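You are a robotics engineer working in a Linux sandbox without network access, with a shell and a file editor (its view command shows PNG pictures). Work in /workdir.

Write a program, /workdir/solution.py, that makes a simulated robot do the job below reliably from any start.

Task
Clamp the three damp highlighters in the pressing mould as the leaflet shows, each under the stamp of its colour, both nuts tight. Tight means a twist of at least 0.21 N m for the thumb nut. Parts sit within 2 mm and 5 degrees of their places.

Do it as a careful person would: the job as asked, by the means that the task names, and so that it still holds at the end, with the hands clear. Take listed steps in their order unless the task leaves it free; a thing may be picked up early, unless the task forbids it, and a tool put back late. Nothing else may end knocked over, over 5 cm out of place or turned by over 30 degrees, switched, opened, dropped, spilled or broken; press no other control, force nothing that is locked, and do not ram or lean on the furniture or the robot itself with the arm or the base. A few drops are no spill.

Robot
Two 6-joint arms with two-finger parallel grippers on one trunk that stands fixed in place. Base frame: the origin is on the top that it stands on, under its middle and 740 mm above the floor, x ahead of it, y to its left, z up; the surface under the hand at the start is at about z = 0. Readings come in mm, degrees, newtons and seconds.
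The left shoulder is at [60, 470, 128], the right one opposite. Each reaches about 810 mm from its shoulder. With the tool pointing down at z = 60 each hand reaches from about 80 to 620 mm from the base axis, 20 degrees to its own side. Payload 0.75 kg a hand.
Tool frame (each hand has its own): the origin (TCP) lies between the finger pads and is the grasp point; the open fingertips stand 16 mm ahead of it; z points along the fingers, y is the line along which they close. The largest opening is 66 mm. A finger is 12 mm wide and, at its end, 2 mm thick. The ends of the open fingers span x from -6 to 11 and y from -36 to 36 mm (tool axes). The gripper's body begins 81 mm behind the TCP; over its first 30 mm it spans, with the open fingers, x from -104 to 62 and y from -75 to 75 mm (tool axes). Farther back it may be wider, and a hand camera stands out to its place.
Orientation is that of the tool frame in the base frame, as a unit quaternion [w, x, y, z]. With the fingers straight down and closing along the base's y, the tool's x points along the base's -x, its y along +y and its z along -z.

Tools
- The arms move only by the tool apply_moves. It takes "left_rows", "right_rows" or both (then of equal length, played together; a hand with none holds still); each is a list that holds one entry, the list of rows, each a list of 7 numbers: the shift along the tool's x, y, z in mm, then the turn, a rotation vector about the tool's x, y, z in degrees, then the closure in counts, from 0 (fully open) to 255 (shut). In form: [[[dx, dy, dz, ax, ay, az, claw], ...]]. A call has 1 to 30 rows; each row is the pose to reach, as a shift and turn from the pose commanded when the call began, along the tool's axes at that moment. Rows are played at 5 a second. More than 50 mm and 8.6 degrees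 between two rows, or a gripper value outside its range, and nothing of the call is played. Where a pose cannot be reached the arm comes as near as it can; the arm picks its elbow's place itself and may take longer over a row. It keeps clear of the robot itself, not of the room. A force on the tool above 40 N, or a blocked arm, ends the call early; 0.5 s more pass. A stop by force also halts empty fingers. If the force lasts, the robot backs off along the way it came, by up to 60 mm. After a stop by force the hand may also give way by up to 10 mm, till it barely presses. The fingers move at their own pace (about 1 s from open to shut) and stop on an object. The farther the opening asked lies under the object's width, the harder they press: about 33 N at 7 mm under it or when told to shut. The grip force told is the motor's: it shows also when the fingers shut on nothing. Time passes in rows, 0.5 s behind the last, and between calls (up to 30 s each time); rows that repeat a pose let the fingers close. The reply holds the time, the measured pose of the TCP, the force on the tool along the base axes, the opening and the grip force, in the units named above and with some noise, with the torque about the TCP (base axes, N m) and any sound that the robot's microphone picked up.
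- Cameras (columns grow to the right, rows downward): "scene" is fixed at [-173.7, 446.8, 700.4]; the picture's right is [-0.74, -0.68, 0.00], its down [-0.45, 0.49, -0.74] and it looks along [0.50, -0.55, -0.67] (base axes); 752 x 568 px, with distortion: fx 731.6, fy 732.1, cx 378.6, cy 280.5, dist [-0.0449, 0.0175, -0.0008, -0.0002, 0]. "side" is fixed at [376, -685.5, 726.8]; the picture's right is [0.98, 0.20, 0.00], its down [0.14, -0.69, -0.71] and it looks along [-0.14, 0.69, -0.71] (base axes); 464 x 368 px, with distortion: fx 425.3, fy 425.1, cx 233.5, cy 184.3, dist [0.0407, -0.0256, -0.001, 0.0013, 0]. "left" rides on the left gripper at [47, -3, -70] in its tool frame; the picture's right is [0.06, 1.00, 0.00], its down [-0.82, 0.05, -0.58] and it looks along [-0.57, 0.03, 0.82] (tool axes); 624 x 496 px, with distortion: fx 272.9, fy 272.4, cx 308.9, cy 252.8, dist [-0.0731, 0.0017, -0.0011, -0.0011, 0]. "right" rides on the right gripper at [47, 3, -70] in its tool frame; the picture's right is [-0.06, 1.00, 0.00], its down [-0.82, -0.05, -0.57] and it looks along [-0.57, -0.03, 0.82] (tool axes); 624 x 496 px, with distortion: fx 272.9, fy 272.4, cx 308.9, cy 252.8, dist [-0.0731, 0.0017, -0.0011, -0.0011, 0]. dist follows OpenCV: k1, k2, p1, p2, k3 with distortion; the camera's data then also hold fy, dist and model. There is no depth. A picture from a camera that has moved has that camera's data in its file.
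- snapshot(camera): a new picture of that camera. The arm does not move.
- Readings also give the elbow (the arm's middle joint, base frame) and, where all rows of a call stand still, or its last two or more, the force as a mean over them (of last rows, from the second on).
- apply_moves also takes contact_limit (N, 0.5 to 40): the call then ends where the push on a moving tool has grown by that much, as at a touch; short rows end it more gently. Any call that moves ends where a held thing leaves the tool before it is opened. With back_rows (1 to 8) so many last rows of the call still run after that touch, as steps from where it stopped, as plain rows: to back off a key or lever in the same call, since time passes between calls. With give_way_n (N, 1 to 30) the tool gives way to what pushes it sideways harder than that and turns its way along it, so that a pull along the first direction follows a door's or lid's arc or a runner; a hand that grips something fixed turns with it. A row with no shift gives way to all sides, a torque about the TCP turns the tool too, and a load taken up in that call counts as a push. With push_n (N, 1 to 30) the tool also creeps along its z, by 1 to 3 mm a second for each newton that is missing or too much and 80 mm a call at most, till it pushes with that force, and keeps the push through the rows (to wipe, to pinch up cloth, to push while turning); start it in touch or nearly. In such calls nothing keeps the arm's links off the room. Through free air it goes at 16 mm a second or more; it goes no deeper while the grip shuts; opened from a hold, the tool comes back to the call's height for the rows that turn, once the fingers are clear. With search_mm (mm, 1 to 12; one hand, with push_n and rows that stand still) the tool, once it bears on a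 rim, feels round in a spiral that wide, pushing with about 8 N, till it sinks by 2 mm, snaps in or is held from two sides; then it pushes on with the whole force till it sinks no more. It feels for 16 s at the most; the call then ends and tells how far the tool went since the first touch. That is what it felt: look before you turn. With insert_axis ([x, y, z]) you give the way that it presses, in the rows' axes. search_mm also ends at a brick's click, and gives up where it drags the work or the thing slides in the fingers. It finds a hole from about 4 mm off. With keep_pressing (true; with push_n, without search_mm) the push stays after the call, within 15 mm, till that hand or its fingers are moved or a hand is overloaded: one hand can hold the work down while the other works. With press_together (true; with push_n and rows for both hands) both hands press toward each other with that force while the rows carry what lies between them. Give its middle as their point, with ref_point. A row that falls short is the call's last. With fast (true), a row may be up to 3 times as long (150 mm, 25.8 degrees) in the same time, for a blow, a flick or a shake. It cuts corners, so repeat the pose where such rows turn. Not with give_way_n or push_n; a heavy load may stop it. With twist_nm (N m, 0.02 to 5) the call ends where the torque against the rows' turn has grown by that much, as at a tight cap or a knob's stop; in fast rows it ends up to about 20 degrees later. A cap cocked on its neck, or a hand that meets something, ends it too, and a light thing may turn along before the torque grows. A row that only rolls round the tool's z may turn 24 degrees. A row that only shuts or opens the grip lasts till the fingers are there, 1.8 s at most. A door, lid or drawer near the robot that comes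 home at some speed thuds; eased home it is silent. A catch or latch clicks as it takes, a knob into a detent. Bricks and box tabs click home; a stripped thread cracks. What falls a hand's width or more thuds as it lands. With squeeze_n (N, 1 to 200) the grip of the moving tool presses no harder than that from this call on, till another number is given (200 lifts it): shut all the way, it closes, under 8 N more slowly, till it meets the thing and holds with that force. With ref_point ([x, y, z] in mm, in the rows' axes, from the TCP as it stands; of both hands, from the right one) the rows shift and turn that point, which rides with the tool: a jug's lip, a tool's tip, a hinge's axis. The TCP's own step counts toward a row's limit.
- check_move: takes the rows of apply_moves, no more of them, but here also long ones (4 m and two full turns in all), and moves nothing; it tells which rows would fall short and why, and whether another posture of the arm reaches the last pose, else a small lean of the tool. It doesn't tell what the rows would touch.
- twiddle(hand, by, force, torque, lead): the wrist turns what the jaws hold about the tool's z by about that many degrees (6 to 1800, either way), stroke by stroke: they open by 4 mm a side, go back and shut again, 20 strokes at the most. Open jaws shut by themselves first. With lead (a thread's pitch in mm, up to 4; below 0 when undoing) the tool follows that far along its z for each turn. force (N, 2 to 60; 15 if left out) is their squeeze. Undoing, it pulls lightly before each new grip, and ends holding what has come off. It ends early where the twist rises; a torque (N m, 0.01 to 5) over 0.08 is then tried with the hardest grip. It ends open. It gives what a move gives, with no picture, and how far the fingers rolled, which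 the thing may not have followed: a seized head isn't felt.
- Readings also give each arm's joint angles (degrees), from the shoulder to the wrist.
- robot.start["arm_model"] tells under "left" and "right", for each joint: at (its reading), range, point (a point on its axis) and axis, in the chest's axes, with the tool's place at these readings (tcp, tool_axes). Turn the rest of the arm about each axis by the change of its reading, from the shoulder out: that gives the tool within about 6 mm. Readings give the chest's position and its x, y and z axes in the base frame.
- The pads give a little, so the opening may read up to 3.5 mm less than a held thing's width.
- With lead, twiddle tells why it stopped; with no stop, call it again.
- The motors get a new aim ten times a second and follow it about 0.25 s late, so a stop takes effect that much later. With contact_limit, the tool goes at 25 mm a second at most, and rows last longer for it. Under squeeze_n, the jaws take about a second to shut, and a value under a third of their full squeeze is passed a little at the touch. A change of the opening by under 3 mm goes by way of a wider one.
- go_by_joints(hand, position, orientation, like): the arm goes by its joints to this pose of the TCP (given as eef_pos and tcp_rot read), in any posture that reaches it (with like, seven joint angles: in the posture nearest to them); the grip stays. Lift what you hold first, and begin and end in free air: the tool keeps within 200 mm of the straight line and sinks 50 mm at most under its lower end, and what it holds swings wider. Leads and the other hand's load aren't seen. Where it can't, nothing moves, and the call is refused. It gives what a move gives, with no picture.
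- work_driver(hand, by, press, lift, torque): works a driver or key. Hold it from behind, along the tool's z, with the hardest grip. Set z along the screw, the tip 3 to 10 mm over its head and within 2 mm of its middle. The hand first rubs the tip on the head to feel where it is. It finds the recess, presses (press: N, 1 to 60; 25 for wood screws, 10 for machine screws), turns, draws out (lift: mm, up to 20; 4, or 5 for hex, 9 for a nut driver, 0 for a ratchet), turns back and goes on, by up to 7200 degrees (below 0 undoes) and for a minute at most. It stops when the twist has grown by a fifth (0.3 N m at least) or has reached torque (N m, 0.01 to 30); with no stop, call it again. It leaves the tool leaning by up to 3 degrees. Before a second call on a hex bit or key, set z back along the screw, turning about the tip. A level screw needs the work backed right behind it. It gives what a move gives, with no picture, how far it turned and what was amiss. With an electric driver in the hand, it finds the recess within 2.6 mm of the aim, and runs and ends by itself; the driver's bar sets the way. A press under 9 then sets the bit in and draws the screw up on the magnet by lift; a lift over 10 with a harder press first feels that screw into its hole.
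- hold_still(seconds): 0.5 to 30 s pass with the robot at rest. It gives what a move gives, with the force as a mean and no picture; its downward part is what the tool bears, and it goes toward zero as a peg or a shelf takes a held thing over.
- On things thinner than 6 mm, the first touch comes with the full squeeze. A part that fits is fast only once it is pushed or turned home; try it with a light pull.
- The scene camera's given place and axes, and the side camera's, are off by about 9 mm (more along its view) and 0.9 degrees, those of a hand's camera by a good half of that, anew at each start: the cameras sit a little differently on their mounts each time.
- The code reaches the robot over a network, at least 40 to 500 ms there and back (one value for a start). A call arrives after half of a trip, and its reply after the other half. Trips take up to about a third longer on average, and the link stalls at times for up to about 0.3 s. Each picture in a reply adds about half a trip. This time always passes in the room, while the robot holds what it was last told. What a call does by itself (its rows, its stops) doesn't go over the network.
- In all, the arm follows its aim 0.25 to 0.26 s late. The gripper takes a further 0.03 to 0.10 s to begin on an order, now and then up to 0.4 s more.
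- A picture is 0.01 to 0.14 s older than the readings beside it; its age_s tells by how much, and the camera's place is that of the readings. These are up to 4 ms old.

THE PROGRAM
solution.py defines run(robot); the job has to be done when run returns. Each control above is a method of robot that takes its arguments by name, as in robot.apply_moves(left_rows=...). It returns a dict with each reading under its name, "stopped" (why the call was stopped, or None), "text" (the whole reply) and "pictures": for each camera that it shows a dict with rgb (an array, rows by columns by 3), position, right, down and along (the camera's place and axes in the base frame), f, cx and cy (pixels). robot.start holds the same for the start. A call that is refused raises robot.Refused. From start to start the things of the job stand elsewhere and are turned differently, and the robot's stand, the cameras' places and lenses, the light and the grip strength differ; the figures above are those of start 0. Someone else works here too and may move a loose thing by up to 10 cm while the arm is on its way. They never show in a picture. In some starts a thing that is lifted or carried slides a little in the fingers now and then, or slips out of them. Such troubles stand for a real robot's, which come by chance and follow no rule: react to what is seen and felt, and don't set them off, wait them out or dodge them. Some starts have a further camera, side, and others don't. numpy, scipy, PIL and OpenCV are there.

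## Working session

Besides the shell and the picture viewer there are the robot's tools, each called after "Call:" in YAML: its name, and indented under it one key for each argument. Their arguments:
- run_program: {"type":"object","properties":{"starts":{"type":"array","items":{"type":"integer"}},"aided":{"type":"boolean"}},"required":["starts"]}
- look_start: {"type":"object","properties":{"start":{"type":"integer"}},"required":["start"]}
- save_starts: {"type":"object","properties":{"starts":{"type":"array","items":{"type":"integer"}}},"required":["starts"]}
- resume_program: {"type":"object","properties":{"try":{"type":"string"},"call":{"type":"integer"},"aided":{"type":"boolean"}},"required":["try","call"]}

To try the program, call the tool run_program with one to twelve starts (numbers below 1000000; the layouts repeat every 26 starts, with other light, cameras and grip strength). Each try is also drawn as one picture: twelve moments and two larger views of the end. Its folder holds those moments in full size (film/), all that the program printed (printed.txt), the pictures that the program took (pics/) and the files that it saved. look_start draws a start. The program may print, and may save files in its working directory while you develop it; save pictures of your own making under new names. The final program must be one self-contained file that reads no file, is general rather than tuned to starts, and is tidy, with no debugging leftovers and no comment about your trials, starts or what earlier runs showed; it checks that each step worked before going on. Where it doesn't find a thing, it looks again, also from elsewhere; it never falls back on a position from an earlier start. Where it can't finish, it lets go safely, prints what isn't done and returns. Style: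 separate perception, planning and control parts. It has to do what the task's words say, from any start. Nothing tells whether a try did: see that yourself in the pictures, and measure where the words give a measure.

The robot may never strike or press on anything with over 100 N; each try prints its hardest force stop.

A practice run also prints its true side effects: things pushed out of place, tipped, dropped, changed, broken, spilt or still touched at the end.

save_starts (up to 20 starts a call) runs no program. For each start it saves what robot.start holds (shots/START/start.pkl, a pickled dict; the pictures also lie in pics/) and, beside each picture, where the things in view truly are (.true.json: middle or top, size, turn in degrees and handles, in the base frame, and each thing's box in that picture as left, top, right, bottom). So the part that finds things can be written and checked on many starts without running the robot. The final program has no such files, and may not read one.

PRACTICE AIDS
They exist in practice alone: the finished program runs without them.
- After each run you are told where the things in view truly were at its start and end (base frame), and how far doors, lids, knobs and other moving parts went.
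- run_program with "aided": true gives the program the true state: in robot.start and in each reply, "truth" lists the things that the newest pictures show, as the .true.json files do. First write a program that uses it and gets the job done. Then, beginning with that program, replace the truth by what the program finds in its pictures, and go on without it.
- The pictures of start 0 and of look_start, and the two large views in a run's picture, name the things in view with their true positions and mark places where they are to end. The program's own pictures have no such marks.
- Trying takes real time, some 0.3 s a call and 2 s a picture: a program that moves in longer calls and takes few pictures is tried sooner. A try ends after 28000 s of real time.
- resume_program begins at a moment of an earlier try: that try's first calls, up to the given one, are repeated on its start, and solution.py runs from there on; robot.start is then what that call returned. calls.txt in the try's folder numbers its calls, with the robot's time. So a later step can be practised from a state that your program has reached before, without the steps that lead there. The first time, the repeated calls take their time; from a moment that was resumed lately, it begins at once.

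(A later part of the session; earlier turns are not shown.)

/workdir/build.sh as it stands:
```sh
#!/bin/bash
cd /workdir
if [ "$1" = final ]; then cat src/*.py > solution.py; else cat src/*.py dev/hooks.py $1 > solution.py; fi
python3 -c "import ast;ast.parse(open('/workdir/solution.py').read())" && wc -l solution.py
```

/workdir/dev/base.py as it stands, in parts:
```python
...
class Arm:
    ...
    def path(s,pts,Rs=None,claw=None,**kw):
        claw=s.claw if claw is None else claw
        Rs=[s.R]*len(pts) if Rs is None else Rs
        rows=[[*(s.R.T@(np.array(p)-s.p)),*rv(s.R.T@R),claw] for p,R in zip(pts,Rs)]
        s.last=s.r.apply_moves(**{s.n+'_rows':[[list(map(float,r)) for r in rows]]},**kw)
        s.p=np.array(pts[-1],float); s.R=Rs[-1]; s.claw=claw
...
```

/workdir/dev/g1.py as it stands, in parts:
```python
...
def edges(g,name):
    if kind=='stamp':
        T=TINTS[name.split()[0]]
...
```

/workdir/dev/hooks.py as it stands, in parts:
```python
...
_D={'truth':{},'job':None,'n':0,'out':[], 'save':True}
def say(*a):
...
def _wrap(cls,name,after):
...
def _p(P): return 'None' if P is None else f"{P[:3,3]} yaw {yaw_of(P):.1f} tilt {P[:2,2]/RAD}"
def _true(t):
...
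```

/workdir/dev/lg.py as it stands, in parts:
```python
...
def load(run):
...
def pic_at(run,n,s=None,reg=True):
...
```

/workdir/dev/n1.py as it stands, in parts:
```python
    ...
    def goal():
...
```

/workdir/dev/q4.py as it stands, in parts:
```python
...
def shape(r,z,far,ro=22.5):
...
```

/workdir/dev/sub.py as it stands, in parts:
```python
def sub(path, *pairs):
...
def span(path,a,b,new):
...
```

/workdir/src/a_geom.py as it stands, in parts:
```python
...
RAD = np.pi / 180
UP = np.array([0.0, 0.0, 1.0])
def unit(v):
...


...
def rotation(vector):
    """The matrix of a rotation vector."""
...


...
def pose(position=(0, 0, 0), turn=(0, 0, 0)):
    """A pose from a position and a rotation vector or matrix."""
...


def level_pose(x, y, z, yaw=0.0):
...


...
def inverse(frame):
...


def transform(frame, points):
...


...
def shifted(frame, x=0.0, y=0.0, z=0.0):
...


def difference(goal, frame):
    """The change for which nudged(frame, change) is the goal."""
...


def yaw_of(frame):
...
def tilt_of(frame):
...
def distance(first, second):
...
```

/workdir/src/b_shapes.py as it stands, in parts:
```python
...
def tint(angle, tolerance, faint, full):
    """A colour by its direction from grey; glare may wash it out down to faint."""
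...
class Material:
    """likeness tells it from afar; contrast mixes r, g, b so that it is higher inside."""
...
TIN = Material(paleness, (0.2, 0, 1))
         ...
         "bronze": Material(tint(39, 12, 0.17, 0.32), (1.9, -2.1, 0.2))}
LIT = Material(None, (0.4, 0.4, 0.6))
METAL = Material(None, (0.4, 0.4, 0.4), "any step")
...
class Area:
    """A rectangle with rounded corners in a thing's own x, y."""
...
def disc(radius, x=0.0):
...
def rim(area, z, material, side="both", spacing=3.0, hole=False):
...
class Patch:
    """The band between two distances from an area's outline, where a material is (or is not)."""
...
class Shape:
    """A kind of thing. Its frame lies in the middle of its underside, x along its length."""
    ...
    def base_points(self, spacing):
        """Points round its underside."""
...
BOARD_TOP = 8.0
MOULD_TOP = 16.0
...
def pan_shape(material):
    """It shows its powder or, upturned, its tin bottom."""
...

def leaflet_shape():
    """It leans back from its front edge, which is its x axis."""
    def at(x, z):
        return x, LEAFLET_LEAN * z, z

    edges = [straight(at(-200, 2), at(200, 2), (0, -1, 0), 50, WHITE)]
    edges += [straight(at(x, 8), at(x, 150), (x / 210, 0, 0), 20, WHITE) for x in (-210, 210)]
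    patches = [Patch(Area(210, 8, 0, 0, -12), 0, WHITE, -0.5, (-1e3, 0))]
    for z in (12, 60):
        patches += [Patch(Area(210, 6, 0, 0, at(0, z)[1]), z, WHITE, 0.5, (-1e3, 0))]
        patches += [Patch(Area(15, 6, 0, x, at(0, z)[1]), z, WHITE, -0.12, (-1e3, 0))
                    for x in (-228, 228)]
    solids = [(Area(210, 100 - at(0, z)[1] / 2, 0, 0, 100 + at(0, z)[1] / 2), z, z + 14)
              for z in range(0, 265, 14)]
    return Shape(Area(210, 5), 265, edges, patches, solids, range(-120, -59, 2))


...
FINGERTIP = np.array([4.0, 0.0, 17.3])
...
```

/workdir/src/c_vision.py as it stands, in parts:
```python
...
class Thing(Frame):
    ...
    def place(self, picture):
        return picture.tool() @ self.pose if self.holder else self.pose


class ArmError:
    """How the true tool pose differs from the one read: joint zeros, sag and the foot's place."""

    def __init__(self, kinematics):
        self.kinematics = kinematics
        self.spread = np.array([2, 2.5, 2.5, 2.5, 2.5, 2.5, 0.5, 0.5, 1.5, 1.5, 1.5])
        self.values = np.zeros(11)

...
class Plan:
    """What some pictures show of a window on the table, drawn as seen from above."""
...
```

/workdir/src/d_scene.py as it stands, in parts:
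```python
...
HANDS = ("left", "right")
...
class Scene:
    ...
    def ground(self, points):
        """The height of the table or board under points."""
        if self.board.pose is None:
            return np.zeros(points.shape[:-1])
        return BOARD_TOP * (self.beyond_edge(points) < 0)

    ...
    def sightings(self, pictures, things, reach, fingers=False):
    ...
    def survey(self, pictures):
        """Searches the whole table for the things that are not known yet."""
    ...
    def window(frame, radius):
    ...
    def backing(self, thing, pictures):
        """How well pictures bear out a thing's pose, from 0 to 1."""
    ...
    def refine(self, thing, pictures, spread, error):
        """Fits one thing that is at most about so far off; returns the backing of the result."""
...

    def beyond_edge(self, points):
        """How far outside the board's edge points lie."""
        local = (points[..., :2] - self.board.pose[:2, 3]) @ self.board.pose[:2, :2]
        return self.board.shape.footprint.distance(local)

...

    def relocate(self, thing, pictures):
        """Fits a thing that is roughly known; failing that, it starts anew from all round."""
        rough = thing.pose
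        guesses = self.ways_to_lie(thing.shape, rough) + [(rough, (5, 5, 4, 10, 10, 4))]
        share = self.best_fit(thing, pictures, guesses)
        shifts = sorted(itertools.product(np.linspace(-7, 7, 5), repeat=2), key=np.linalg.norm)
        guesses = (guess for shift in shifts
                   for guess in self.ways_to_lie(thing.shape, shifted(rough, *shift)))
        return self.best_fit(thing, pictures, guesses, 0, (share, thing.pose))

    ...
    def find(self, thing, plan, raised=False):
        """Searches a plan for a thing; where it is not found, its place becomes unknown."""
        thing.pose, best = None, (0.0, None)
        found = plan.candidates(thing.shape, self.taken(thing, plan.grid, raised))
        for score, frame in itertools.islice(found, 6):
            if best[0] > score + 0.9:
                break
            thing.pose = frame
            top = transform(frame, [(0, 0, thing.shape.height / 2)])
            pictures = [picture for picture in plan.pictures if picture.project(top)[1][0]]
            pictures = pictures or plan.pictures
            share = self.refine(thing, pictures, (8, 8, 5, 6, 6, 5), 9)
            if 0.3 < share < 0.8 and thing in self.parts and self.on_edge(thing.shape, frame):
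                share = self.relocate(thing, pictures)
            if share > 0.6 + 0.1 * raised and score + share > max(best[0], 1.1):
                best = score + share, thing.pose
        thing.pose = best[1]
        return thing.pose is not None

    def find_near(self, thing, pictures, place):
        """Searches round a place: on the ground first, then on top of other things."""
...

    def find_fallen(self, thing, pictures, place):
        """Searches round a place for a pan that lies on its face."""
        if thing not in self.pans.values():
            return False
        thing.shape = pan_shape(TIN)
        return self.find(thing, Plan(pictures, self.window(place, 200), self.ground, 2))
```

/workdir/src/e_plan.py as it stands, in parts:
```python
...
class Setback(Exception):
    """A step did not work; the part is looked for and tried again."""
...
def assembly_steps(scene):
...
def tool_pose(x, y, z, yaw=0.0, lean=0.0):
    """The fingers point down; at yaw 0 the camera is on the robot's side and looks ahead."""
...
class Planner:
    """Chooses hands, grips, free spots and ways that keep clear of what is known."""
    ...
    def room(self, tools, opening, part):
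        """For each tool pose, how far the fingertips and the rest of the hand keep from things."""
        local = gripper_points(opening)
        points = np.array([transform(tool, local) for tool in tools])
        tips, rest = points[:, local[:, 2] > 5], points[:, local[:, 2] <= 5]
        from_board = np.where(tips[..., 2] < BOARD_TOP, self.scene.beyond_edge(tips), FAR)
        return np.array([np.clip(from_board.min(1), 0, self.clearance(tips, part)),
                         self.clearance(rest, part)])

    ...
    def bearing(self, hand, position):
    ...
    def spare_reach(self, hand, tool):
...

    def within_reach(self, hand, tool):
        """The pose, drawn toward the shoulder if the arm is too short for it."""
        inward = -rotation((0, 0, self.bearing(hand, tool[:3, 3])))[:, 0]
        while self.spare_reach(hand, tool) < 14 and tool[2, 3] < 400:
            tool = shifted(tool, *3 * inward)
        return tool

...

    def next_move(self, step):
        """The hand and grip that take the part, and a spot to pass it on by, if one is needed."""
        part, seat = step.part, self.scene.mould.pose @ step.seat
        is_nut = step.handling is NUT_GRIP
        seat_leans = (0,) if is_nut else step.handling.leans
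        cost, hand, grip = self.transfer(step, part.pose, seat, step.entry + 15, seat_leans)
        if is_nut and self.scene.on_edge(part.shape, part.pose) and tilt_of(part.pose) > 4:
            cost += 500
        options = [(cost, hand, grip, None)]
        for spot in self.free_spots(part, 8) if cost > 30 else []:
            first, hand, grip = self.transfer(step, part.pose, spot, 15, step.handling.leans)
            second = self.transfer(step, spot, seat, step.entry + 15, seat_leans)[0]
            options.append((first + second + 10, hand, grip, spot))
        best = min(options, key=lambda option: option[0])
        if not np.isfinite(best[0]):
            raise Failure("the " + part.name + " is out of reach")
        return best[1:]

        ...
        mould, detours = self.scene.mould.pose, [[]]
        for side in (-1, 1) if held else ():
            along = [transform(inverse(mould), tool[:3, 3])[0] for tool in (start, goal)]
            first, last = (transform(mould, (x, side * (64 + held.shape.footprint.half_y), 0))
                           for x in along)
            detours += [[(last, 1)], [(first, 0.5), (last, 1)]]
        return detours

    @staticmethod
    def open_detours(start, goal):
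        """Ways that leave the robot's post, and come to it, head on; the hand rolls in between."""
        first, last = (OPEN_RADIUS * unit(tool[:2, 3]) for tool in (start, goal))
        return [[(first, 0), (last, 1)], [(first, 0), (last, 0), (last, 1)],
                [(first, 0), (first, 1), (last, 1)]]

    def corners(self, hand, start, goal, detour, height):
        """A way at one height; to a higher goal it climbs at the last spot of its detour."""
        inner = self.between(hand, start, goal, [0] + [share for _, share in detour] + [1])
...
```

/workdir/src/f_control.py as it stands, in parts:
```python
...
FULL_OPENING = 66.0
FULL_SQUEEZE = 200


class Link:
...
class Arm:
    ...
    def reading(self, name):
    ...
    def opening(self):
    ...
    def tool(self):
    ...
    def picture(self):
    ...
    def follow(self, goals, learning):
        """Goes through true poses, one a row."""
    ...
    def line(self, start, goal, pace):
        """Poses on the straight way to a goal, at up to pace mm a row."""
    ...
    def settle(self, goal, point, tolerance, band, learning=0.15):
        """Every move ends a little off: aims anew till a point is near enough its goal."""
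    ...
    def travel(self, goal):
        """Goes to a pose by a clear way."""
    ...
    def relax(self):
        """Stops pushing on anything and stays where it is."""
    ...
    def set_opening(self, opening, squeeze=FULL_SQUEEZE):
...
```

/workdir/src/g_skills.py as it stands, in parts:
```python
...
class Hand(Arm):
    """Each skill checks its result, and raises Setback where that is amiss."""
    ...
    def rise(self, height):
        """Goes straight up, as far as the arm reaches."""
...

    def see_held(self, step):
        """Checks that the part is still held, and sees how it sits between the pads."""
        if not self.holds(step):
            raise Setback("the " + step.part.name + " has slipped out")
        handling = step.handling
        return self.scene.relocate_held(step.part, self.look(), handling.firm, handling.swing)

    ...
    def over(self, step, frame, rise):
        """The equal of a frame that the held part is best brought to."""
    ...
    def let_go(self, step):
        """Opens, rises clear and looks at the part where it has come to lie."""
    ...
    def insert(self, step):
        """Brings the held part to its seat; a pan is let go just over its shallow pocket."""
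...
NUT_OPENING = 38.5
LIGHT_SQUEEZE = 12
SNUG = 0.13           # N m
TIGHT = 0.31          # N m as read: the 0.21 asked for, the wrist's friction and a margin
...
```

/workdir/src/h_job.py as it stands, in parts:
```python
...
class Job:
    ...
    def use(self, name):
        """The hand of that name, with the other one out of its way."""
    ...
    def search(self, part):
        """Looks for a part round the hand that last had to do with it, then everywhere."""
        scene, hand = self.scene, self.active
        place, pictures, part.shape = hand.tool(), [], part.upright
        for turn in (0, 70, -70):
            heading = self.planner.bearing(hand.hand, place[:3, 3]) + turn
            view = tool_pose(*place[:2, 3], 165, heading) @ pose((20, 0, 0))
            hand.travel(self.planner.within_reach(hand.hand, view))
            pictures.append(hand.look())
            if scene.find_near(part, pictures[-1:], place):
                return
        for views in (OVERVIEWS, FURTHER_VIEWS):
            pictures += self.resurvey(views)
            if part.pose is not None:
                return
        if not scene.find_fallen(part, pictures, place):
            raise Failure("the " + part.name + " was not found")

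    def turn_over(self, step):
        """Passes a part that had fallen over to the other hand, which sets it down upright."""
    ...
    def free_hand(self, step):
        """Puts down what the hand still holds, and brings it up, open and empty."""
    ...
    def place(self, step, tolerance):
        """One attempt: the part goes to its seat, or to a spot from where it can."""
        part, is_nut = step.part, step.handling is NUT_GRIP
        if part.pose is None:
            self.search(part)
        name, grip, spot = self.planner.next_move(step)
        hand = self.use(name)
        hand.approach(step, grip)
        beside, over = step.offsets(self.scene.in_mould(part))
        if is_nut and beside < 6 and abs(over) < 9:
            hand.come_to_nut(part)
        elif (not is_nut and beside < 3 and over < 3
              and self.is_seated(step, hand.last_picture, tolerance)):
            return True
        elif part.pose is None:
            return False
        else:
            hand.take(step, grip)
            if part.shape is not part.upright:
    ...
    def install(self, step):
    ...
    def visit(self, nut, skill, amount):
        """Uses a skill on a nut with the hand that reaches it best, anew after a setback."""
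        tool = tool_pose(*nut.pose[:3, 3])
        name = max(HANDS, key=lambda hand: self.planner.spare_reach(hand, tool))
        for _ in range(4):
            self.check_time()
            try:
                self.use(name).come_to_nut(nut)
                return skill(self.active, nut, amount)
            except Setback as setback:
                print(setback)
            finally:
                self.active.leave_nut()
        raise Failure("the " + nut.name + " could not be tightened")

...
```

View /workdir/pics/t1.png

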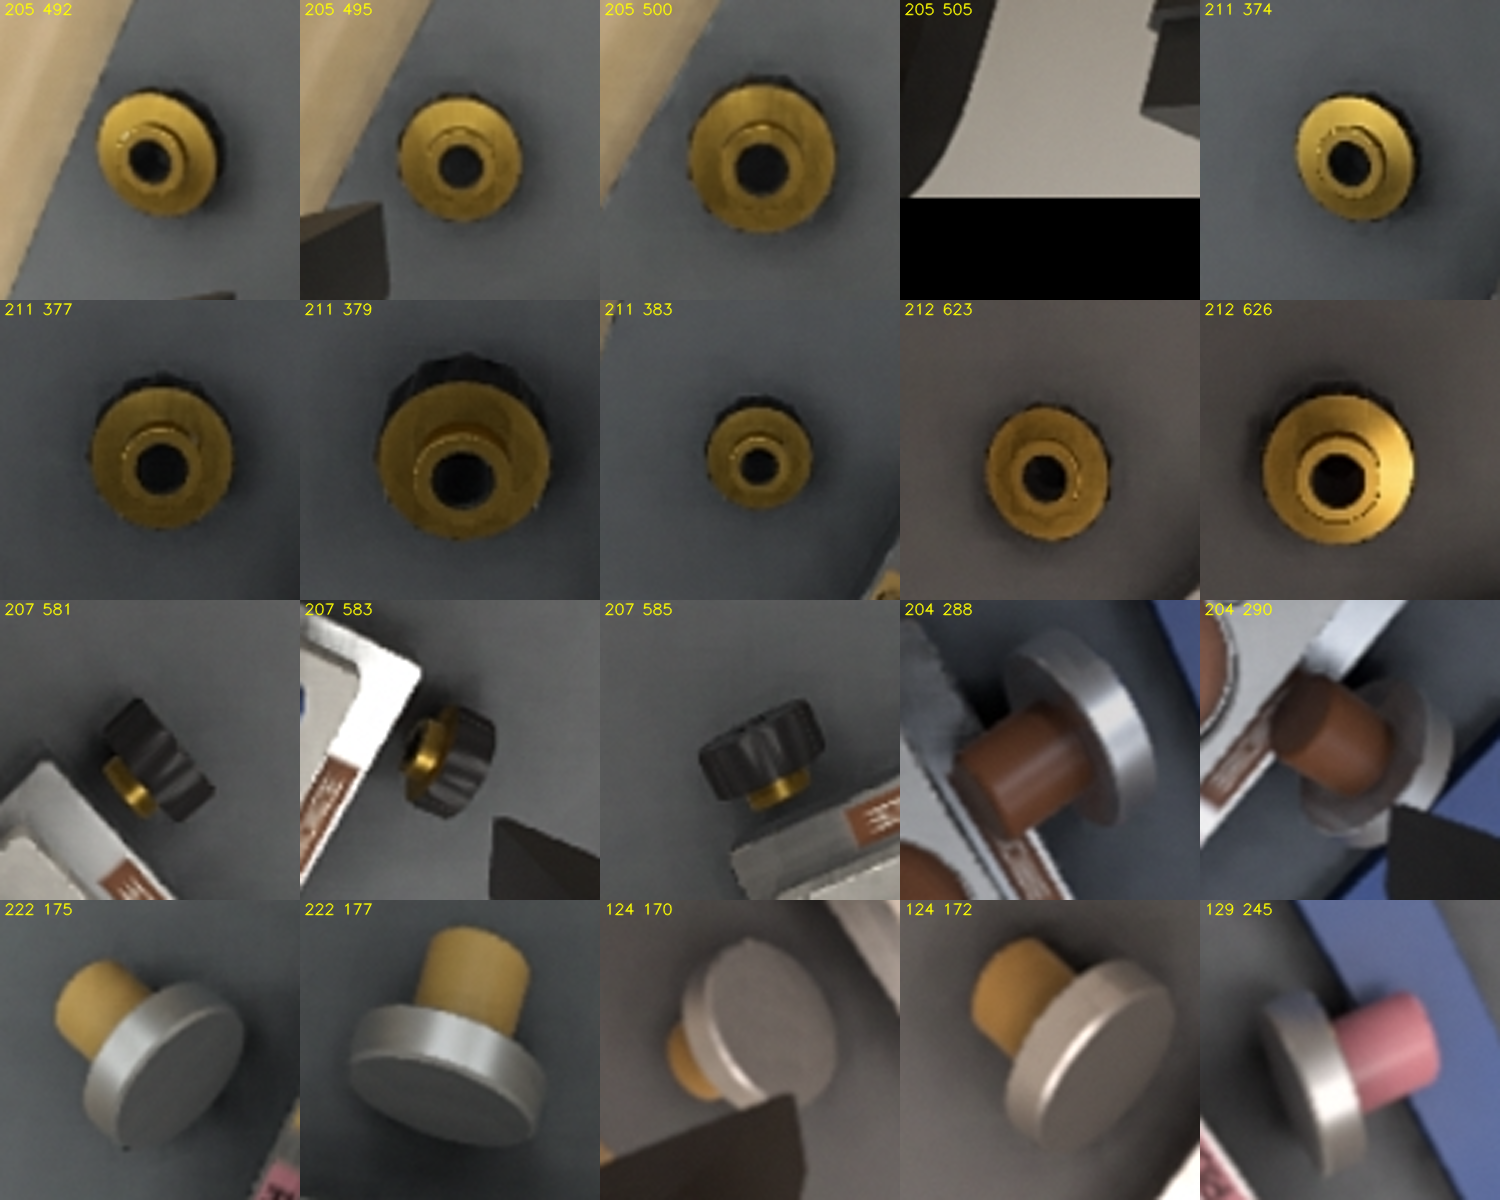

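```bash
cd /workdir && cat dev/x_hand.py; grep -h "OFFER\|offer" runs/03[01]*/trace.txt | cut -c1-200 | head -24; ls shots | wc -l; cat > /tmp/g.py <<'E'
exec(open('/workdir/dev/lib.py').read())
out=[]
for d in sorted(glob.glob('/workdir/shots/*')):
    T={}
    for f in glob.glob(d+'/**/*.true.json',recursive=True):
        j=json.load(open(f)); j=j if isinstance(j,list) else j.get('things',j)
        for x in j:
            if 'centre' in x: T[x['name']]=x
    m=[v for k,v in T.items() if 'mould base' in k][0]
    M=level_pose(*m['centre'],m['yaw'])
    a=Area(105,42) if m['size'][0]>m['size'][1] else Area(42,105)
    out.append((os.path.basename(d),[round(float(a.distance(transform(inverse(M),np.array(v['centre']))))-h) for n,h in(('plate',28),('bar',13)) for k,v in T.items() if n in k]))
print(out)
E
python3 /tmp/g.py
```

```text
_wrap(Arm,'swing',lambda s,r,goal:say('   swing',s.hand,goal[:3,3],'err',difference(s.tool(),goal),'j',s.joints(),'F',s.reading('contact_force')))
_wrap(Arm,'set_opening',lambda s,r,*a,**k:say('   grip',s.hand,a,s.opening(),'F',s.reading('contact_force')))
_wrap(Scene,'refine',lambda s,r,t,*a,**k:t.pose[2,3]>150 and say('   offered',r,t.pose[:3,3],t.pose[:3,2]/RAD,_true(t)))
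_orf=Scene.refine
def _nrf(s,t,pics,spread,error):
    if t.shape is _DEVTIN:
        if t.holder or t.pose[2,3]<150: return 1.
        if error==20:
            x=[x for x in _D['truth'] if t.name in x['name']][0]; t.pose[:3,3]+=np.array(x['centre'])-transform(t.pose,(0,0,4))
        _orf(s,t,pics,(2,1,2,.5,.5,.5),0); return 1.
    return _orf(s,t,pics,spread,error)
Scene.refine=_nrf
_DEVTIN=pan_shape(TIN)
def _xw(self):
    try:
        self.survey()
        step=self.current=self.steps[int(self.link.reply['time_s']*1000)%3 if False else int(abs(_D['start']['left_eef_pos'][0])*10)%3]; part=step.part
        name,grip,spot=self.planner.next_move(step); hand=self.use(name)
        hand.approach(step,grip); hand.take(step,grip)
        up=part.upright; part.upright=_DEVTIN
        try: self.turn_over(step)
        except Setback as e: print('dev',e); self.free_hand(step)
        part.upright=up; say('=== FLIPPED',_p(part.pose)); part.pose=None
        self.install(step)
    except Exception: say(_tb.format_exc()); raise
Job.work=_xw
[48 109s]    offered 0.36 [224.4  -4.2 230.1] [ -0.1 -57.3  -0.1] | est-true [ -0.6 -16.2   3.1] ttilt 91 tz [196.0, 258.0]
[30 64s]    offered 0.70 [226.5   8.9 231. ] [  0.2 -57.3   0.3] | est-true [ 0.5 -3.1  2. ] ttilt 91 tz [207.0, 252.0]
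[32 66s]    offered 0.32 [224.5  -0.3 230. ] [ -0.1 -57.3   0.4] | est-true [ -1.5 -12.3   1.1] ttilt 91 tz [207.0, 251.0]
[30 68s]    offered 0.70 [225.    6.1 225.3] [ -0.4 -57.3   0.5] | est-true [ 1.9 -3.9  1.3] ttilt 90 tz [195.0, 254.0]
[32 71s]    offered 0.49 [224.2   5.1 224.4] [ -0.3 -57.3   0.5] | est-true [ 1.2 -4.9  0.5] ttilt 90 tz [194.0, 254.0]
[47 110s]    offered 0.77 [226.4   5.4 229.1] [ -0.1 -57.3   0.1] | est-true [ 0.4 -0.6  1.1] ttilt 90 tz [197.0, 259.0]
[49 112s]    offered 0.54 [226.3   5.8 229.2] [  0.  -57.3   0. ] | est-true [ 0.3 -0.2  1.2] ttilt 90 tz [197.0, 259.0]
[51 114s]    offered 0.36 [226.3   5.9 229.3] [ -0.  -57.3   0. ] | est-true [ 1.3 -0.1  1.3] ttilt 90 tz [197.0, 259.0]
[123 272s]    offered 1.00 [232.6  -8.9 229.4] [-0.2 57.3  0.2] | est-true [ 3.6 -3.9  1.4] ttilt 90 tz [206.0, 250.0]
[125 274s]    offered 1.00 [232.2  -8.6 229.1] [-0.3 57.3  0.2] | est-true [ 3.2 -3.6  2.1] ttilt 90 tz [205.0, 250.0]
[127 275s]    offered 1.00 [231.9  -8.1 228.9] [-0.2 57.3  0.3] | est-true [ 2.9 -3.1  1.9] ttilt 90 tz [205.0, 249.0]
[30 66s]    offered 0.67 [227.    6.1 230.2] [ -0.3 -57.3   0.1] | est-true [-0.  -1.9  2.2] ttilt 91 tz [204.0, 253.0]
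[32 68s]    offered 0.42 [227.1   6.4 230.9] [ -0.2 -57.3   0.1] | est-true [ 0.1 -1.6  1.9] ttilt 91 tz [204.0, 253.0]
[34 70s]    offered 0.33 [227.    6.8 230.1] [ -0.2 -57.3   0.1] | est-true [-0.  -1.2  2.1] ttilt 91 tz [204.0, 253.0]
[102 222s]    offered 0.97 [228. -11. 229.] [-0.7 57.3 -0.2] | est-true [ 2. -6.  2.] ttilt 90 tz [196.0, 258.0]
[104 225s]    offered 1.00 [227.4 -10.8 228.4] [-0.8 57.3 -0.1] | est-true [ 1.4 -5.8  1.4] ttilt 90 tz [196.0, 258.0]
[106 226s]    offered 1.00 [227.5 -10.8 228.1] [-0.7 57.3  0.1] | est-true [ 2.5 -5.8  1.1] ttilt 90 tz [196.0, 258.0]
[30 69s]    offered 0.61 [227.7   7.5 224.5] [ -0.2 -57.3  -0. ] | est-true [ 3.7 -1.5  1.5] ttilt 89 tz [194.0, 253.0]
[32 72s]    offered 0.48 [227.    6.8 223.8] [ -0.3 -57.3  -0.1] | est-true [ 4.  -2.2  0.8] ttilt 89 tz [193.0, 253.0]
[34 73s]    offered 0.43 [226.7   6.4 223.3] [ -0.4 -57.3  -0.2] | est-true [ 3.7 -2.6  0.3] ttilt 89 tz [193.0, 252.0]
[102 232s]    offered 1.00 [225.8  -9.9 228. ] [-0.5 57.3  0.1] | est-true [ 2.8 -5.9  1. ] ttilt 90 tz [197.0, 256.0]
[104 235s]    offered 1.00 [225.4  -9.8 227.6] [-0.5 57.3  0.3] | est-true [ 2.4 -5.8  1.6] ttilt 90 tz [197.0, 256.0]
[106 236s]    offered 1.00 [225.3  -9.6 227.3] [-0.5 57.3  0.3] | est-true [ 2.3 -5.6  1.3] ttilt 90 tz [196.0, 255.0]
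28
[('0', [35, 45]), ('1', [57, 151]), ('10', [35, 37]), ('11', [35, 44]), ('12', [35, 45]), ('13', [47, 88]), ('14', [35, 125]), ('15', [35, 45]), ('16', [45, 45]), ('17', [35, 96]), ('18', [35, 139]), ('19', [35, 34]), ('2', [35, 45]), ('20', [35, 34]), ('203', [117, 45]), ('21', [117, 45]), ('22', [35, 45]), ('221', [47, 88]), ('23', [35, 192]), ('24', [35, 155]), ('25', [35, 45]), ('3', [35, 105]), ('4', [48, 123]), ('5', [35, 45]), ('6', [35, 112]), ('7', [35, 45]), ('8', [35, 97]), ('9', [35, 108])]
```

```bash
cd /workdir && cp -r src dev/src_032 && cat > /tmp/e1.py <<'E'
exec(open('/workdir/dev/sub.py').read())
sub('src/b_shapes.py',
('LIT = Material(None','BRASS = Material(tint(73, 12, 0.45, 0.7), (1, 0.5, -1.2))\nLIT = Material(None'),
('def leaflet_shape():','''def upturned_nut_shape():
    """It shows its brass underside, with the collar round its hole."""
    area, face, hole = disc(14.35), disc(14.1), disc(4.27)
    return Shape(area, 17,
                 [rim(face, 12, BRASS, spacing=2.0), rim(hole, 17, BRASS, spacing=0.8, hole=True)],
                 [Patch(face, 12, BRASS, 1, (-8, -1)), Patch(face, 12, BRASS, -0.7, (3, 9)),
                  Patch(hole, 17, BRASS, -0.5, (-1e3, -1))],
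                 [(area, 0, 12), (disc(7), 12, 17)])


def leaflet_shape():'''))
span('src/d_scene.py','    def beyond_edge(self, points):','    def relocate(self','''    def on_edge(self, shape, frame, base):
        """Whether a shape lies across the edge of board or mould, where it may be tipped."""
        away = base.beyond(transform(frame, shape.base_points(5.0)))
        return away.min() < 1 and away.max() > -1

    def tipped(self, shape, frame, base):
        """The pose in which a shape rests on that edge and beside it; its top stays put."""
        floor, drop = (0, BOARD_TOP) if base is self.board else (BOARD_TOP, MOULD_TOP)
        top, upright = transform(frame, (0, 0, shape.height)), rotation((0, 0, yaw_of(frame)))
        outward = base.outward(top)
        extent, angle = (shape.base_points(2.0) @ upright.T @ outward).max(), 0.0
        for _ in range(6):
            foot = top - outward * shape.height * np.sin(angle)
            angle = np.arcsin(drop / max(extent + base.beyond(foot), 20))
        return pose((*foot[:2], floor + extent * np.sin(angle)),
                    rotation(np.cross(UP, outward) * angle / RAD) @ upright)

    def ways_to_lie(self, shape, frame):
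        """Guesses at how a shape rests near a pose: on something, flat or tipped."""
        (x, y, z), yaw = frame[:3, 3], yaw_of(frame)
        floor = self.ground(frame[:3, 3])
        if z > BOARD_TOP + 4:
            guesses = [(level_pose(x, y, z, yaw), (5, 5, 4, 1, 1, 4))]
        else:
            guesses = [(level_pose(x, y, floor, yaw), (5, 5, 0.6, 0.5, 0.5, 4))]
        if self.on_edge(shape, frame, self.board):
            guesses.insert(int(floor > 0),
                           (self.tipped(shape, frame, self.board), (5, 5, 1, 2, 2, 4)))
        if self.on_edge(shape, frame, self.mould):
            guesses.append((self.tipped(shape, frame, self.mould), (5, 5, 2, 5, 5, 4)))
        return guesses

''')
sub('src/d_scene.py',
('self.beyond_edge(points) < 0','self.board.beyond(points) < 0'),
('''            if 0.3 < share < 0.8 and thing in self.parts and self.on_edge(thing.shape, frame):
''','''            if (0.3 < share < 0.8 and thing in self.parts
                    and len(self.ways_to_lie(thing.shape, frame)) > 1):
'''),
('''    def on_edge(self, shape, frame, base):''','''    @staticmethod
    def on_edge(shape, frame, base):'''))
span('src/d_scene.py','    def find_fallen(',None,'''    def find_upturned(self, thing, pictures, place):
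        """Searches the ground round a place for a pan or a nut that lies on its face."""
        thing.shape = upturned_nut_shape() if thing in self.nuts else pan_shape(TIN)
        if not self.find(thing, Plan(pictures, self.window(place, 200), self.ground, 2)):
            thing.shape = thing.upright
        return thing.pose is not None
''')
sub('src/c_vision.py',('''        return picture.tool() @ self.pose if self.holder else self.pose
''','''        return picture.tool() @ self.pose if self.holder else self.pose

    def beyond(self, points):
        """How far outside its edge points lie, for a thing that stands level."""
        local = (points[..., :2] - self.pose[:2, 3]) @ self.pose[:2, :2]
        return self.shape.footprint.distance(local)

    def outward(self, point):
        return unit(self.beyond(point + 0.1 * np.eye(3)) - self.beyond(point))
'''))
sub('src/e_plan.py',
('self.scene.beyond_edge(tips)','self.scene.board.beyond(tips)'),
('''        if is_nut and self.scene.on_edge(part.shape, part.pose) and tilt_of(part.pose) > 4:
''','''        on_edge = len(self.scene.ways_to_lie(part.shape, part.pose)) > 1
        if is_nut and on_edge and tilt_of(part.pose) > 4:
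'''),
('''    def within_reach(self, hand, tool):''','''    def nearest_hand(self, position):
        return max(HANDS, key=lambda hand: self.spare_reach(hand, tool_pose(*position)))

    def within_reach(self, hand, tool):'''),
('''    def next_move(self, step):''','''    def drag_for(self, step):
        """The fingertips' way to draw a long part off the mould, if no finger fits between them."""
        part, mould, half = step.part, self.scene.mould, step.part.shape.footprint.half_y
        middle = transform(part.pose, (0, 0, part.shape.height))
        away = mould.beyond(middle)
        if len(step.feet) == 1 or not -5 < away < half + 14:
            return None
        lowest = transform(part.pose, part.shape.base_points(20.0))[:, 2].min()
        middle[2] = 4.5 + BOARD_TOP + MOULD_TOP * (lowest > BOARD_TOP + MOULD_TOP - 5)
        return [middle + mould.outward(middle) * length for length in (half / 4, half + 38 - away)]

    def next_move(self, step):'''))
sub('src/g_skills.py',
('''    def see_held(self, step):''','''    def drag(self, way):
        """Draws a part along with shut fingertips, which bear on it or reach into its well."""
        heading = self.planner.bearing(self.hand, way[0])
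        start, end = (tool_pose(*point, heading) @ pose(-FINGERTIP) for point in way)
        self.set_opening(0, LIGHT_SQUEEZE)
        self.travel(shifted(start, z=35))
        self.settle(shifted(start, z=35), FINGERTIP, 1.8, 2.0)
        self.follow(self.line(self.tool(), start, 5) + self.line(start, end, 4), 0)
        self.relax()
        self.rise(45)

    def see_held(self, step):'''),
('LIGHT_SQUEEZE = 12\n',''))
sub('src/f_control.py',('FULL_SQUEEZE = 200\n','FULL_SQUEEZE = 200\nLIGHT_SQUEEZE = 12\n'))
sub('src/h_job.py',
('''            if scene.find_near(part, pictures[-1:], place):
                return
''','''            if ((part in scene.nuts and scene.find_upturned(part, pictures[-1:], place))
                    or scene.find_near(part, pictures[-1:], place)):
                return
'''),
('''        if not scene.find_fallen(part, pictures, place):''','''        if part not in scene.pans.values() or not scene.find_upturned(part, pictures, place):'''),
('''            self.search(part)
''','''            self.search(part)
        way = self.planner.drag_for(step)
        if way:
            self.use(self.planner.nearest_hand(way[0])).drag(way)
            part.pose = None
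            raise Setback("the " + part.name + " lay against the mould")
'''),
('''        tool = tool_pose(*nut.pose[:3, 3])
        name = max(HANDS, key=lambda hand: self.planner.spare_reach(hand, tool))
''','''        name = self.planner.nearest_hand(nut.pose[:3, 3])
'''))
E
python3 /tmp/e1.py && grep -n "beyond_edge\|on_edge\|find_fallen" src/*.py; cat > /tmp/t1.py <<'E'
exec(open('/workdir/dev/lg.py').read())
ims=[]
for run,ms in [('032_start205',(492,495,500)),('032_start211',(374,377,379,383)),('032_start212',(623,626))]:
    for m in ms:
        s,pic,tr=pic_at(run,m)
        L=[x for x in tr if 'nut' in x['name'] and 'centre' in x and x.get('tilt',0)>60][0]
        nut=s.nuts[1] if run!='032_start211' else s.nuts[0]
        t0=time.time(); ok=s.find_upturned(nut,[pic],pic.tool())
        print(run,m,ok,ok and (s.backing(nut,[pic]),transform(nut.pose,(0,0,8.5))-L['centre'],s.relocate(nut,[pic]),transform(nut.pose,(0,0,8.5))-L['centre']),round(time.time()-t0,1))
for m in (89,91,93,96):
    s,pic,tr=pic_at('032_start200',m); t=s.pans['gold']; L=[x for x in tr if 'gold pan' in x['name']][0]
    t0=time.time(); ok=s.find_near(t,[pic],pic.tool())
    print(m,ok,ok and (s.backing(t,[pic]),transform(t.pose,(0,0,4))-L['centre'],tilt_of(t.pose),s.relocate(t,[pic]),transform(t.pose,(0,0,4))-L['centre'],tilt_of(t.pose)),round(time.time()-t0,1))
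for run,m,nm in [('032_start206',109,'plate'),('032_start210',384,'plate'),('032_start221',333,'plate'),('032_start201',393,'plate'),('032_start205',312,'bar'),('032_start208',311,'bar')]:
    s,pic,tr=pic_at(run,m); t=getattr(s,nm); L=[x for x in tr if t.name in x['name'] and 'centre' in x][0]
    ok=s.find_near(t,[pic],pic.tool()); step=[x for x in assembly_steps(s) if x.part is t][0]
    print(run,ok,L['centre'],s.mould.pose[:3,3],Planner(s).drag_for(step))
E
python3 /tmp/t1.py
```

```text
src/d_scene.py:172:    def on_edge(shape, frame, base):
src/d_scene.py:197:        if self.on_edge(shape, frame, self.board):
src/d_scene.py:200:        if self.on_edge(shape, frame, self.mould):
src/e_plan.py:239:        on_edge = len(self.scene.ways_to_lie(part.shape, part.pose)) > 1
src/e_plan.py:240:        if is_nut and on_edge and tilt_of(part.pose) > 4:
032_start205 492 True (0.8051948051948052, array([ 1.63, -0.1 , -2.22]), 0.8701298701298701, array([ 1.97,  0.51, -0.62])) 0.1
032_start205 495 True (0.7922077922077922, array([ 2.55, -0.72, -3.09]), 0.8961038961038961, array([ 2.23, -0.16, -0.83])) 0.1
032_start205 500 True (0.7532467532467533, array([ 2.39, -0.01, -2.18]), 0.6883116883116883, array([ 2.09,  0.37, -0.75])) 0.4
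032_start211 374 True (0.7792207792207793, array([ 1.47, -1.33, -3.13]), 0.8311688311688312, array([ 1.95, -0.57, -0.72])) 0.5
032_start211 377 True (0.7532467532467533, array([ 2.47, -1.16, -3.15]), 0.6883116883116883, array([ 2.23, -0.4 , -0.93])) 0.5
032_start211 379 True (0.6753246753246753, array([ 2.25, -1.02, -1.92]), 0.6103896103896104, array([ 2.12, -0.62, -1.07])) 0.5
032_start211 383 True (0.8831168831168831, array([ 2.56, -0.96, -3.12]), 0.935064935064935, array([ 2.18, -0.13, -0.73])) 0.1
032_start212 623 True (0.7792207792207793, array([ 4.35,  2.47, -1.92]), 0.8831168831168831, array([ 4.03,  2.58, -0.72])) 0.1
032_start212 626 True (0.7142857142857143, array([ 3.92,  2.02, -0.45]), 0.7012987012987013, array([ 3.91,  2.06, -0.52])) 0.5
89 True (1.0, array([ 2.46, -0.27,  1.67]), np.float64(35.32259288593328), 1.0, array([ 2.86, -0.5 ,  0.79]), np.float64(35.098874581618624)) 0.1
91 True (1.0, array([ 3.08, -0.69,  0.96]), np.float64(35.092840922253416), 1.0, array([ 3.52, -0.63,  0.21]), np.float64(34.928114052439845)) 0.1
93 True (1.0, array([ 2.76, -0.3 ,  1.47]), np.float64(35.61554053087214), 1.0, array([ 2.81, -0.54,  0.52]), np.float64(35.13298958619614)) 0.1
96 True (1.0, array([ 3.27, -0.77,  0.46]), np.float64(35.21086316223971), 1.0, array([ 3.39, -0.86,  0.04]), np.float64(34.98413766472862)) 0.1
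032_start206 True [344.0, -14.0, 27.0] [294.1  -10.17   8.2 ] [array([349.85, -13.94,  12.5 ]), array([402.1 , -13.93,  12.5 ])]
032_start210 True [393.0, -63.0, 27.0] [341.44 -61.31   8.17] [array([398.57, -65.22,  12.5 ]), array([449.41, -65.62,  12.5 ])]
032_start221 True [350.0, -13.0, 25.0] [291.91 -11.34   8.17] [array([355.84, -14.54,  12.5 ]), array([399.9 , -14.72,  12.5 ])]
032_start201 True [420.0, -63.0, 14.0] [346.33 -61.76   8.17] [array([428.24, -65.14,  12.5 ]), array([454.33, -65.08,  12.5 ])]
032_start205 True [405.0, -30.0, 13.0] [346.9   -9.93   8.06] [array([410.68, -30.46,  12.5 ]), array([439.76, -30.66,  12.5 ])]
032_start208 True [231.0, -11.0, 13.0] [299.17  -9.25   8.07] [array([231.99, -10.71,  12.5 ]), array([206.18, -10.75,  12.5 ])]
```

```bash
cd /workdir && cat > /tmp/t2.py <<'E'
exec(open('/workdir/dev/lg.py').read())
C=[]
for run,ms in [('032_start205',(492,495,500)),('032_start211',(374,377,379,383)),('032_start212',(623,626))]:
    for m in ms:
        s,pic,tr=pic_at(run,m)
        nut=s.nuts[1] if run!='032_start211' else s.nuts[0]
        s.find_upturned(nut,[pic],pic.tool()); s.relocate(nut,[pic]); C.append((s,pic,nut,level_pose(*nut.pose[:2,3],8)))
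for R,zr,r,zh in [(14.1,12,4.27,17),(13.8,12,4.27,17),(13.6,12,4.27,17),(13.8,12,4.0,17),(13.8,12,4.5,17),(13.8,12,4.1,16.4),(13.8,12.6,4.1,17),(13.8,11.5,4.1,17),(13.6,12.3,4.1,17),(13.5,12.3,4.0,16.6)]:
    out=[];E=[]
    for s,pic,nut,P in C:
        nut.shape=upturned_nut_shape(); nut.shape.edges=[rim(disc(R),zr,BRASS,spacing=2.0),rim(disc(r),zh,BRASS,spacing=0.8,hole=True)]
        nut.pose=P.copy(); out.append(s.refine(nut,[pic],(5,5,.1,.1,.1,1),3))
        e=s.sightings([pic],[nut],3)[0]; n=len(nut.shape.edges[0].points); g=e.errors/np.linalg.norm(e.gradients,axis=1)
        E.append((np.median(g[:n]),np.median(g[n:]),np.mean(np.minimum(abs(e.errors),2))))
    print(R,zr,r,zh,np.round(out,2),np.mean(E,0))
E
python3 /tmp/t2.py
```

```text
14.1 12 4.27 17 [0.91 0.9  0.69 0.83 0.7  0.62 0.95 0.87 0.7 ] [0.08 0.72 0.58]
13.8 12 4.27 17 [0.83 0.84 0.74 0.83 0.72 0.7  0.92 0.8  0.74] [-0.21  0.72  0.69]
13.6 12 4.27 17 [0.77 0.79 0.56 0.79 0.63 0.57 0.87 0.68 0.51] [-0.4   0.67  0.84]
13.8 12 4.0 17 [0.74 0.72 0.65 0.68 0.58 0.58 0.81 0.58 0.68] [-0.21  0.99  0.84]
13.8 12 4.5 17 [1.   1.   0.87 1.   0.88 0.78 1.   1.   0.83] [-0.22  0.49  0.54]
13.8 12 4.1 16.4 [0.79 0.76 0.72 0.75 0.72 0.71 0.83 0.72 0.73] [-0.22  0.85  0.77]
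13.8 12.6 4.1 17 [0.8  0.76 0.71 0.75 0.72 0.69 0.83 0.71 0.72] [-0.17  0.88  0.73]
13.8 11.5 4.1 17 [0.79 0.72 0.65 0.69 0.57 0.57 0.93 0.57 0.69] [-0.26  0.89  0.84]
13.6 12.3 4.1 17 [0.77 0.76 0.57 0.73 0.64 0.65 0.82 0.69 0.51] [-0.39  0.74  0.9 ]
13.5 12.3 4.0 16.6 [0.6  0.59 0.51 0.62 0.53 0.51 0.81 0.55 0.48] [-0.47  0.6   0.97]
```

```bash
cd /workdir && sed -i 's/area, face, hole = disc(14.35), disc(14.1), disc(4.27)/area, face, hole = disc(14.35), disc(14.0), disc(4.95)/' src/b_shapes.py && python3 /tmp/t1.py | head -9 | cut -c1-150; cat > dev/x_new.py <<'E'
import os as _os
_rng=np.random.default_rng()
_wrap(Arm,'swing',lambda s,r,goal:say('   swing',s.hand,goal[:3,3],'err',difference(s.tool(),goal),'F',s.reading('contact_force')))
_wrap(Arm,'set_opening',lambda s,r,*a,**k:say('   grip',s.hand,a,s.opening(),'F',s.reading('contact_force')))
_wrap(Scene,'refine',lambda s,r,t,*a,**k:t.pose[2,3]>150 and say('   offered',r,t.pose[:3,3],t.pose[:3,2]/RAD,_true(t)))
_wrap(Planner,'drag_for',lambda s,r,step:r and say('DRAG',r,_rel(step.part)))
def _rel(t):
    nm=t.name.replace('first ','').replace('second ','')
    M=[x for x in _D['truth'] if 'mould base' in x['name']]; s=_D['job'].scene
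    return [(np.round((np.array(x['centre'])-M[0]['centre'])@s.mould.pose[:3,:3]).tolist(),x.get('yaw'),x.get('tilt'),M[0]['centre']) for x in _D['truth'] if nm in x['name'] and 'centre' in x] if M else None
class _Taken(Exception): pass
def _until_taken(self,step):
    old=Hand.insert
    def stop(s,st): raise _Taken()
    Hand.insert=stop
    try: self.install(step)
    except _Taken: return
    finally: Hand.insert=old
def _drags(self,step,ds):
    for d in ds:
        _until_taken(self,step); hand=self.active; m=self.scene.mould.pose
        side=np.sign(transform(inverse(m),hand.tool()[:3,3])[1])
        frame=hand.over(step,m@pose((_rng.uniform(-10,10),side*d,MOULD_TOP+5),(0,0,_rng.uniform(-2,2))),15)
        hand.travel(shifted(frame@inverse(step.part.pose),z=8)); hand.settle(frame@inverse(step.part.pose),FINGERTIP,1.5,2)
        hand.let_go(step); step.part.pose=None; say('=== PUT',d,_rel(step.part)); print('put',step.part.name,_rel(step.part))
    _until_taken(self,step); print('taken'); self.free_hand(step)
def _flip(self,step):
    part=step.part; _until_taken(self,step)
    up=part.upright; part.upright=upturned_nut_shape()
    try: self.turn_over(step)
    except Setback as e: print('dev',e); self.free_hand(step)
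    part.upright=up; say('=== FLIPPED',_p(part.pose),_rel(part)); print('flipped',_rel(part)); part.pose=None
    _until_taken(self,step); print('taken',_rel(part)); self.free_hand(step)
_D['tmax']=330
def _xw(self):
    try:
        self.survey(); k=int(_os.getcwd().split('_start')[-1])%4
        if k==0: _drags(self,self.steps[3],[50,73,60])
        elif k==1: _drags(self,self.steps[7],[58,47,63])
        else: _flip(self,self.steps[6+k])
    except Exception: say(_tb.format_exc()); raise
Job.work=_xw
E
./build.sh dev/x_new.py
```

```text
032_start205 492 True (1.0, array([2.18, 1.  , 0.89]), 1.0, array([ 1.95,  0.5 , -0.3 ])) 0.1
032_start205 495 True (1.0, array([ 2.13, -0.  , -0.14]), 1.0, array([ 2.2 , -0.18, -0.49])) 0.1
032_start205 500 True (1.0, array([1.88, 0.71, 0.63]), 1.0, array([ 2.05,  0.44, -0.17])) 0.1
032_start211 374 True (1.0, array([ 2.13, -0.27,  0.52]), 1.0, array([ 1.97, -0.59, -0.37])) 0.1
032_start211 377 True (1.0, array([ 2.14, -0.11,  0.02]), 1.0, array([ 2.18, -0.3 , -0.4 ])) 0.1
032_start211 379 True (1.0, array([ 1.94, -0.04,  0.14]), 1.0, array([ 2.03, -0.33, -0.35])) 0.1
032_start211 383 True (1.0, array([ 2.09,  0.07, -0.03]), 1.0, array([ 2.16, -0.2 , -0.52])) 0.1
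032_start212 623 True (1.0, array([3.87, 2.56, 0.19]), 1.0, array([ 3.98,  2.55, -0.34])) 0.1
032_start212 626 True (1.0, array([3.73, 1.54, 1.21]), 1.0, array([3.89, 1.96, 0.05])) 0.1
2416 solution.py
```

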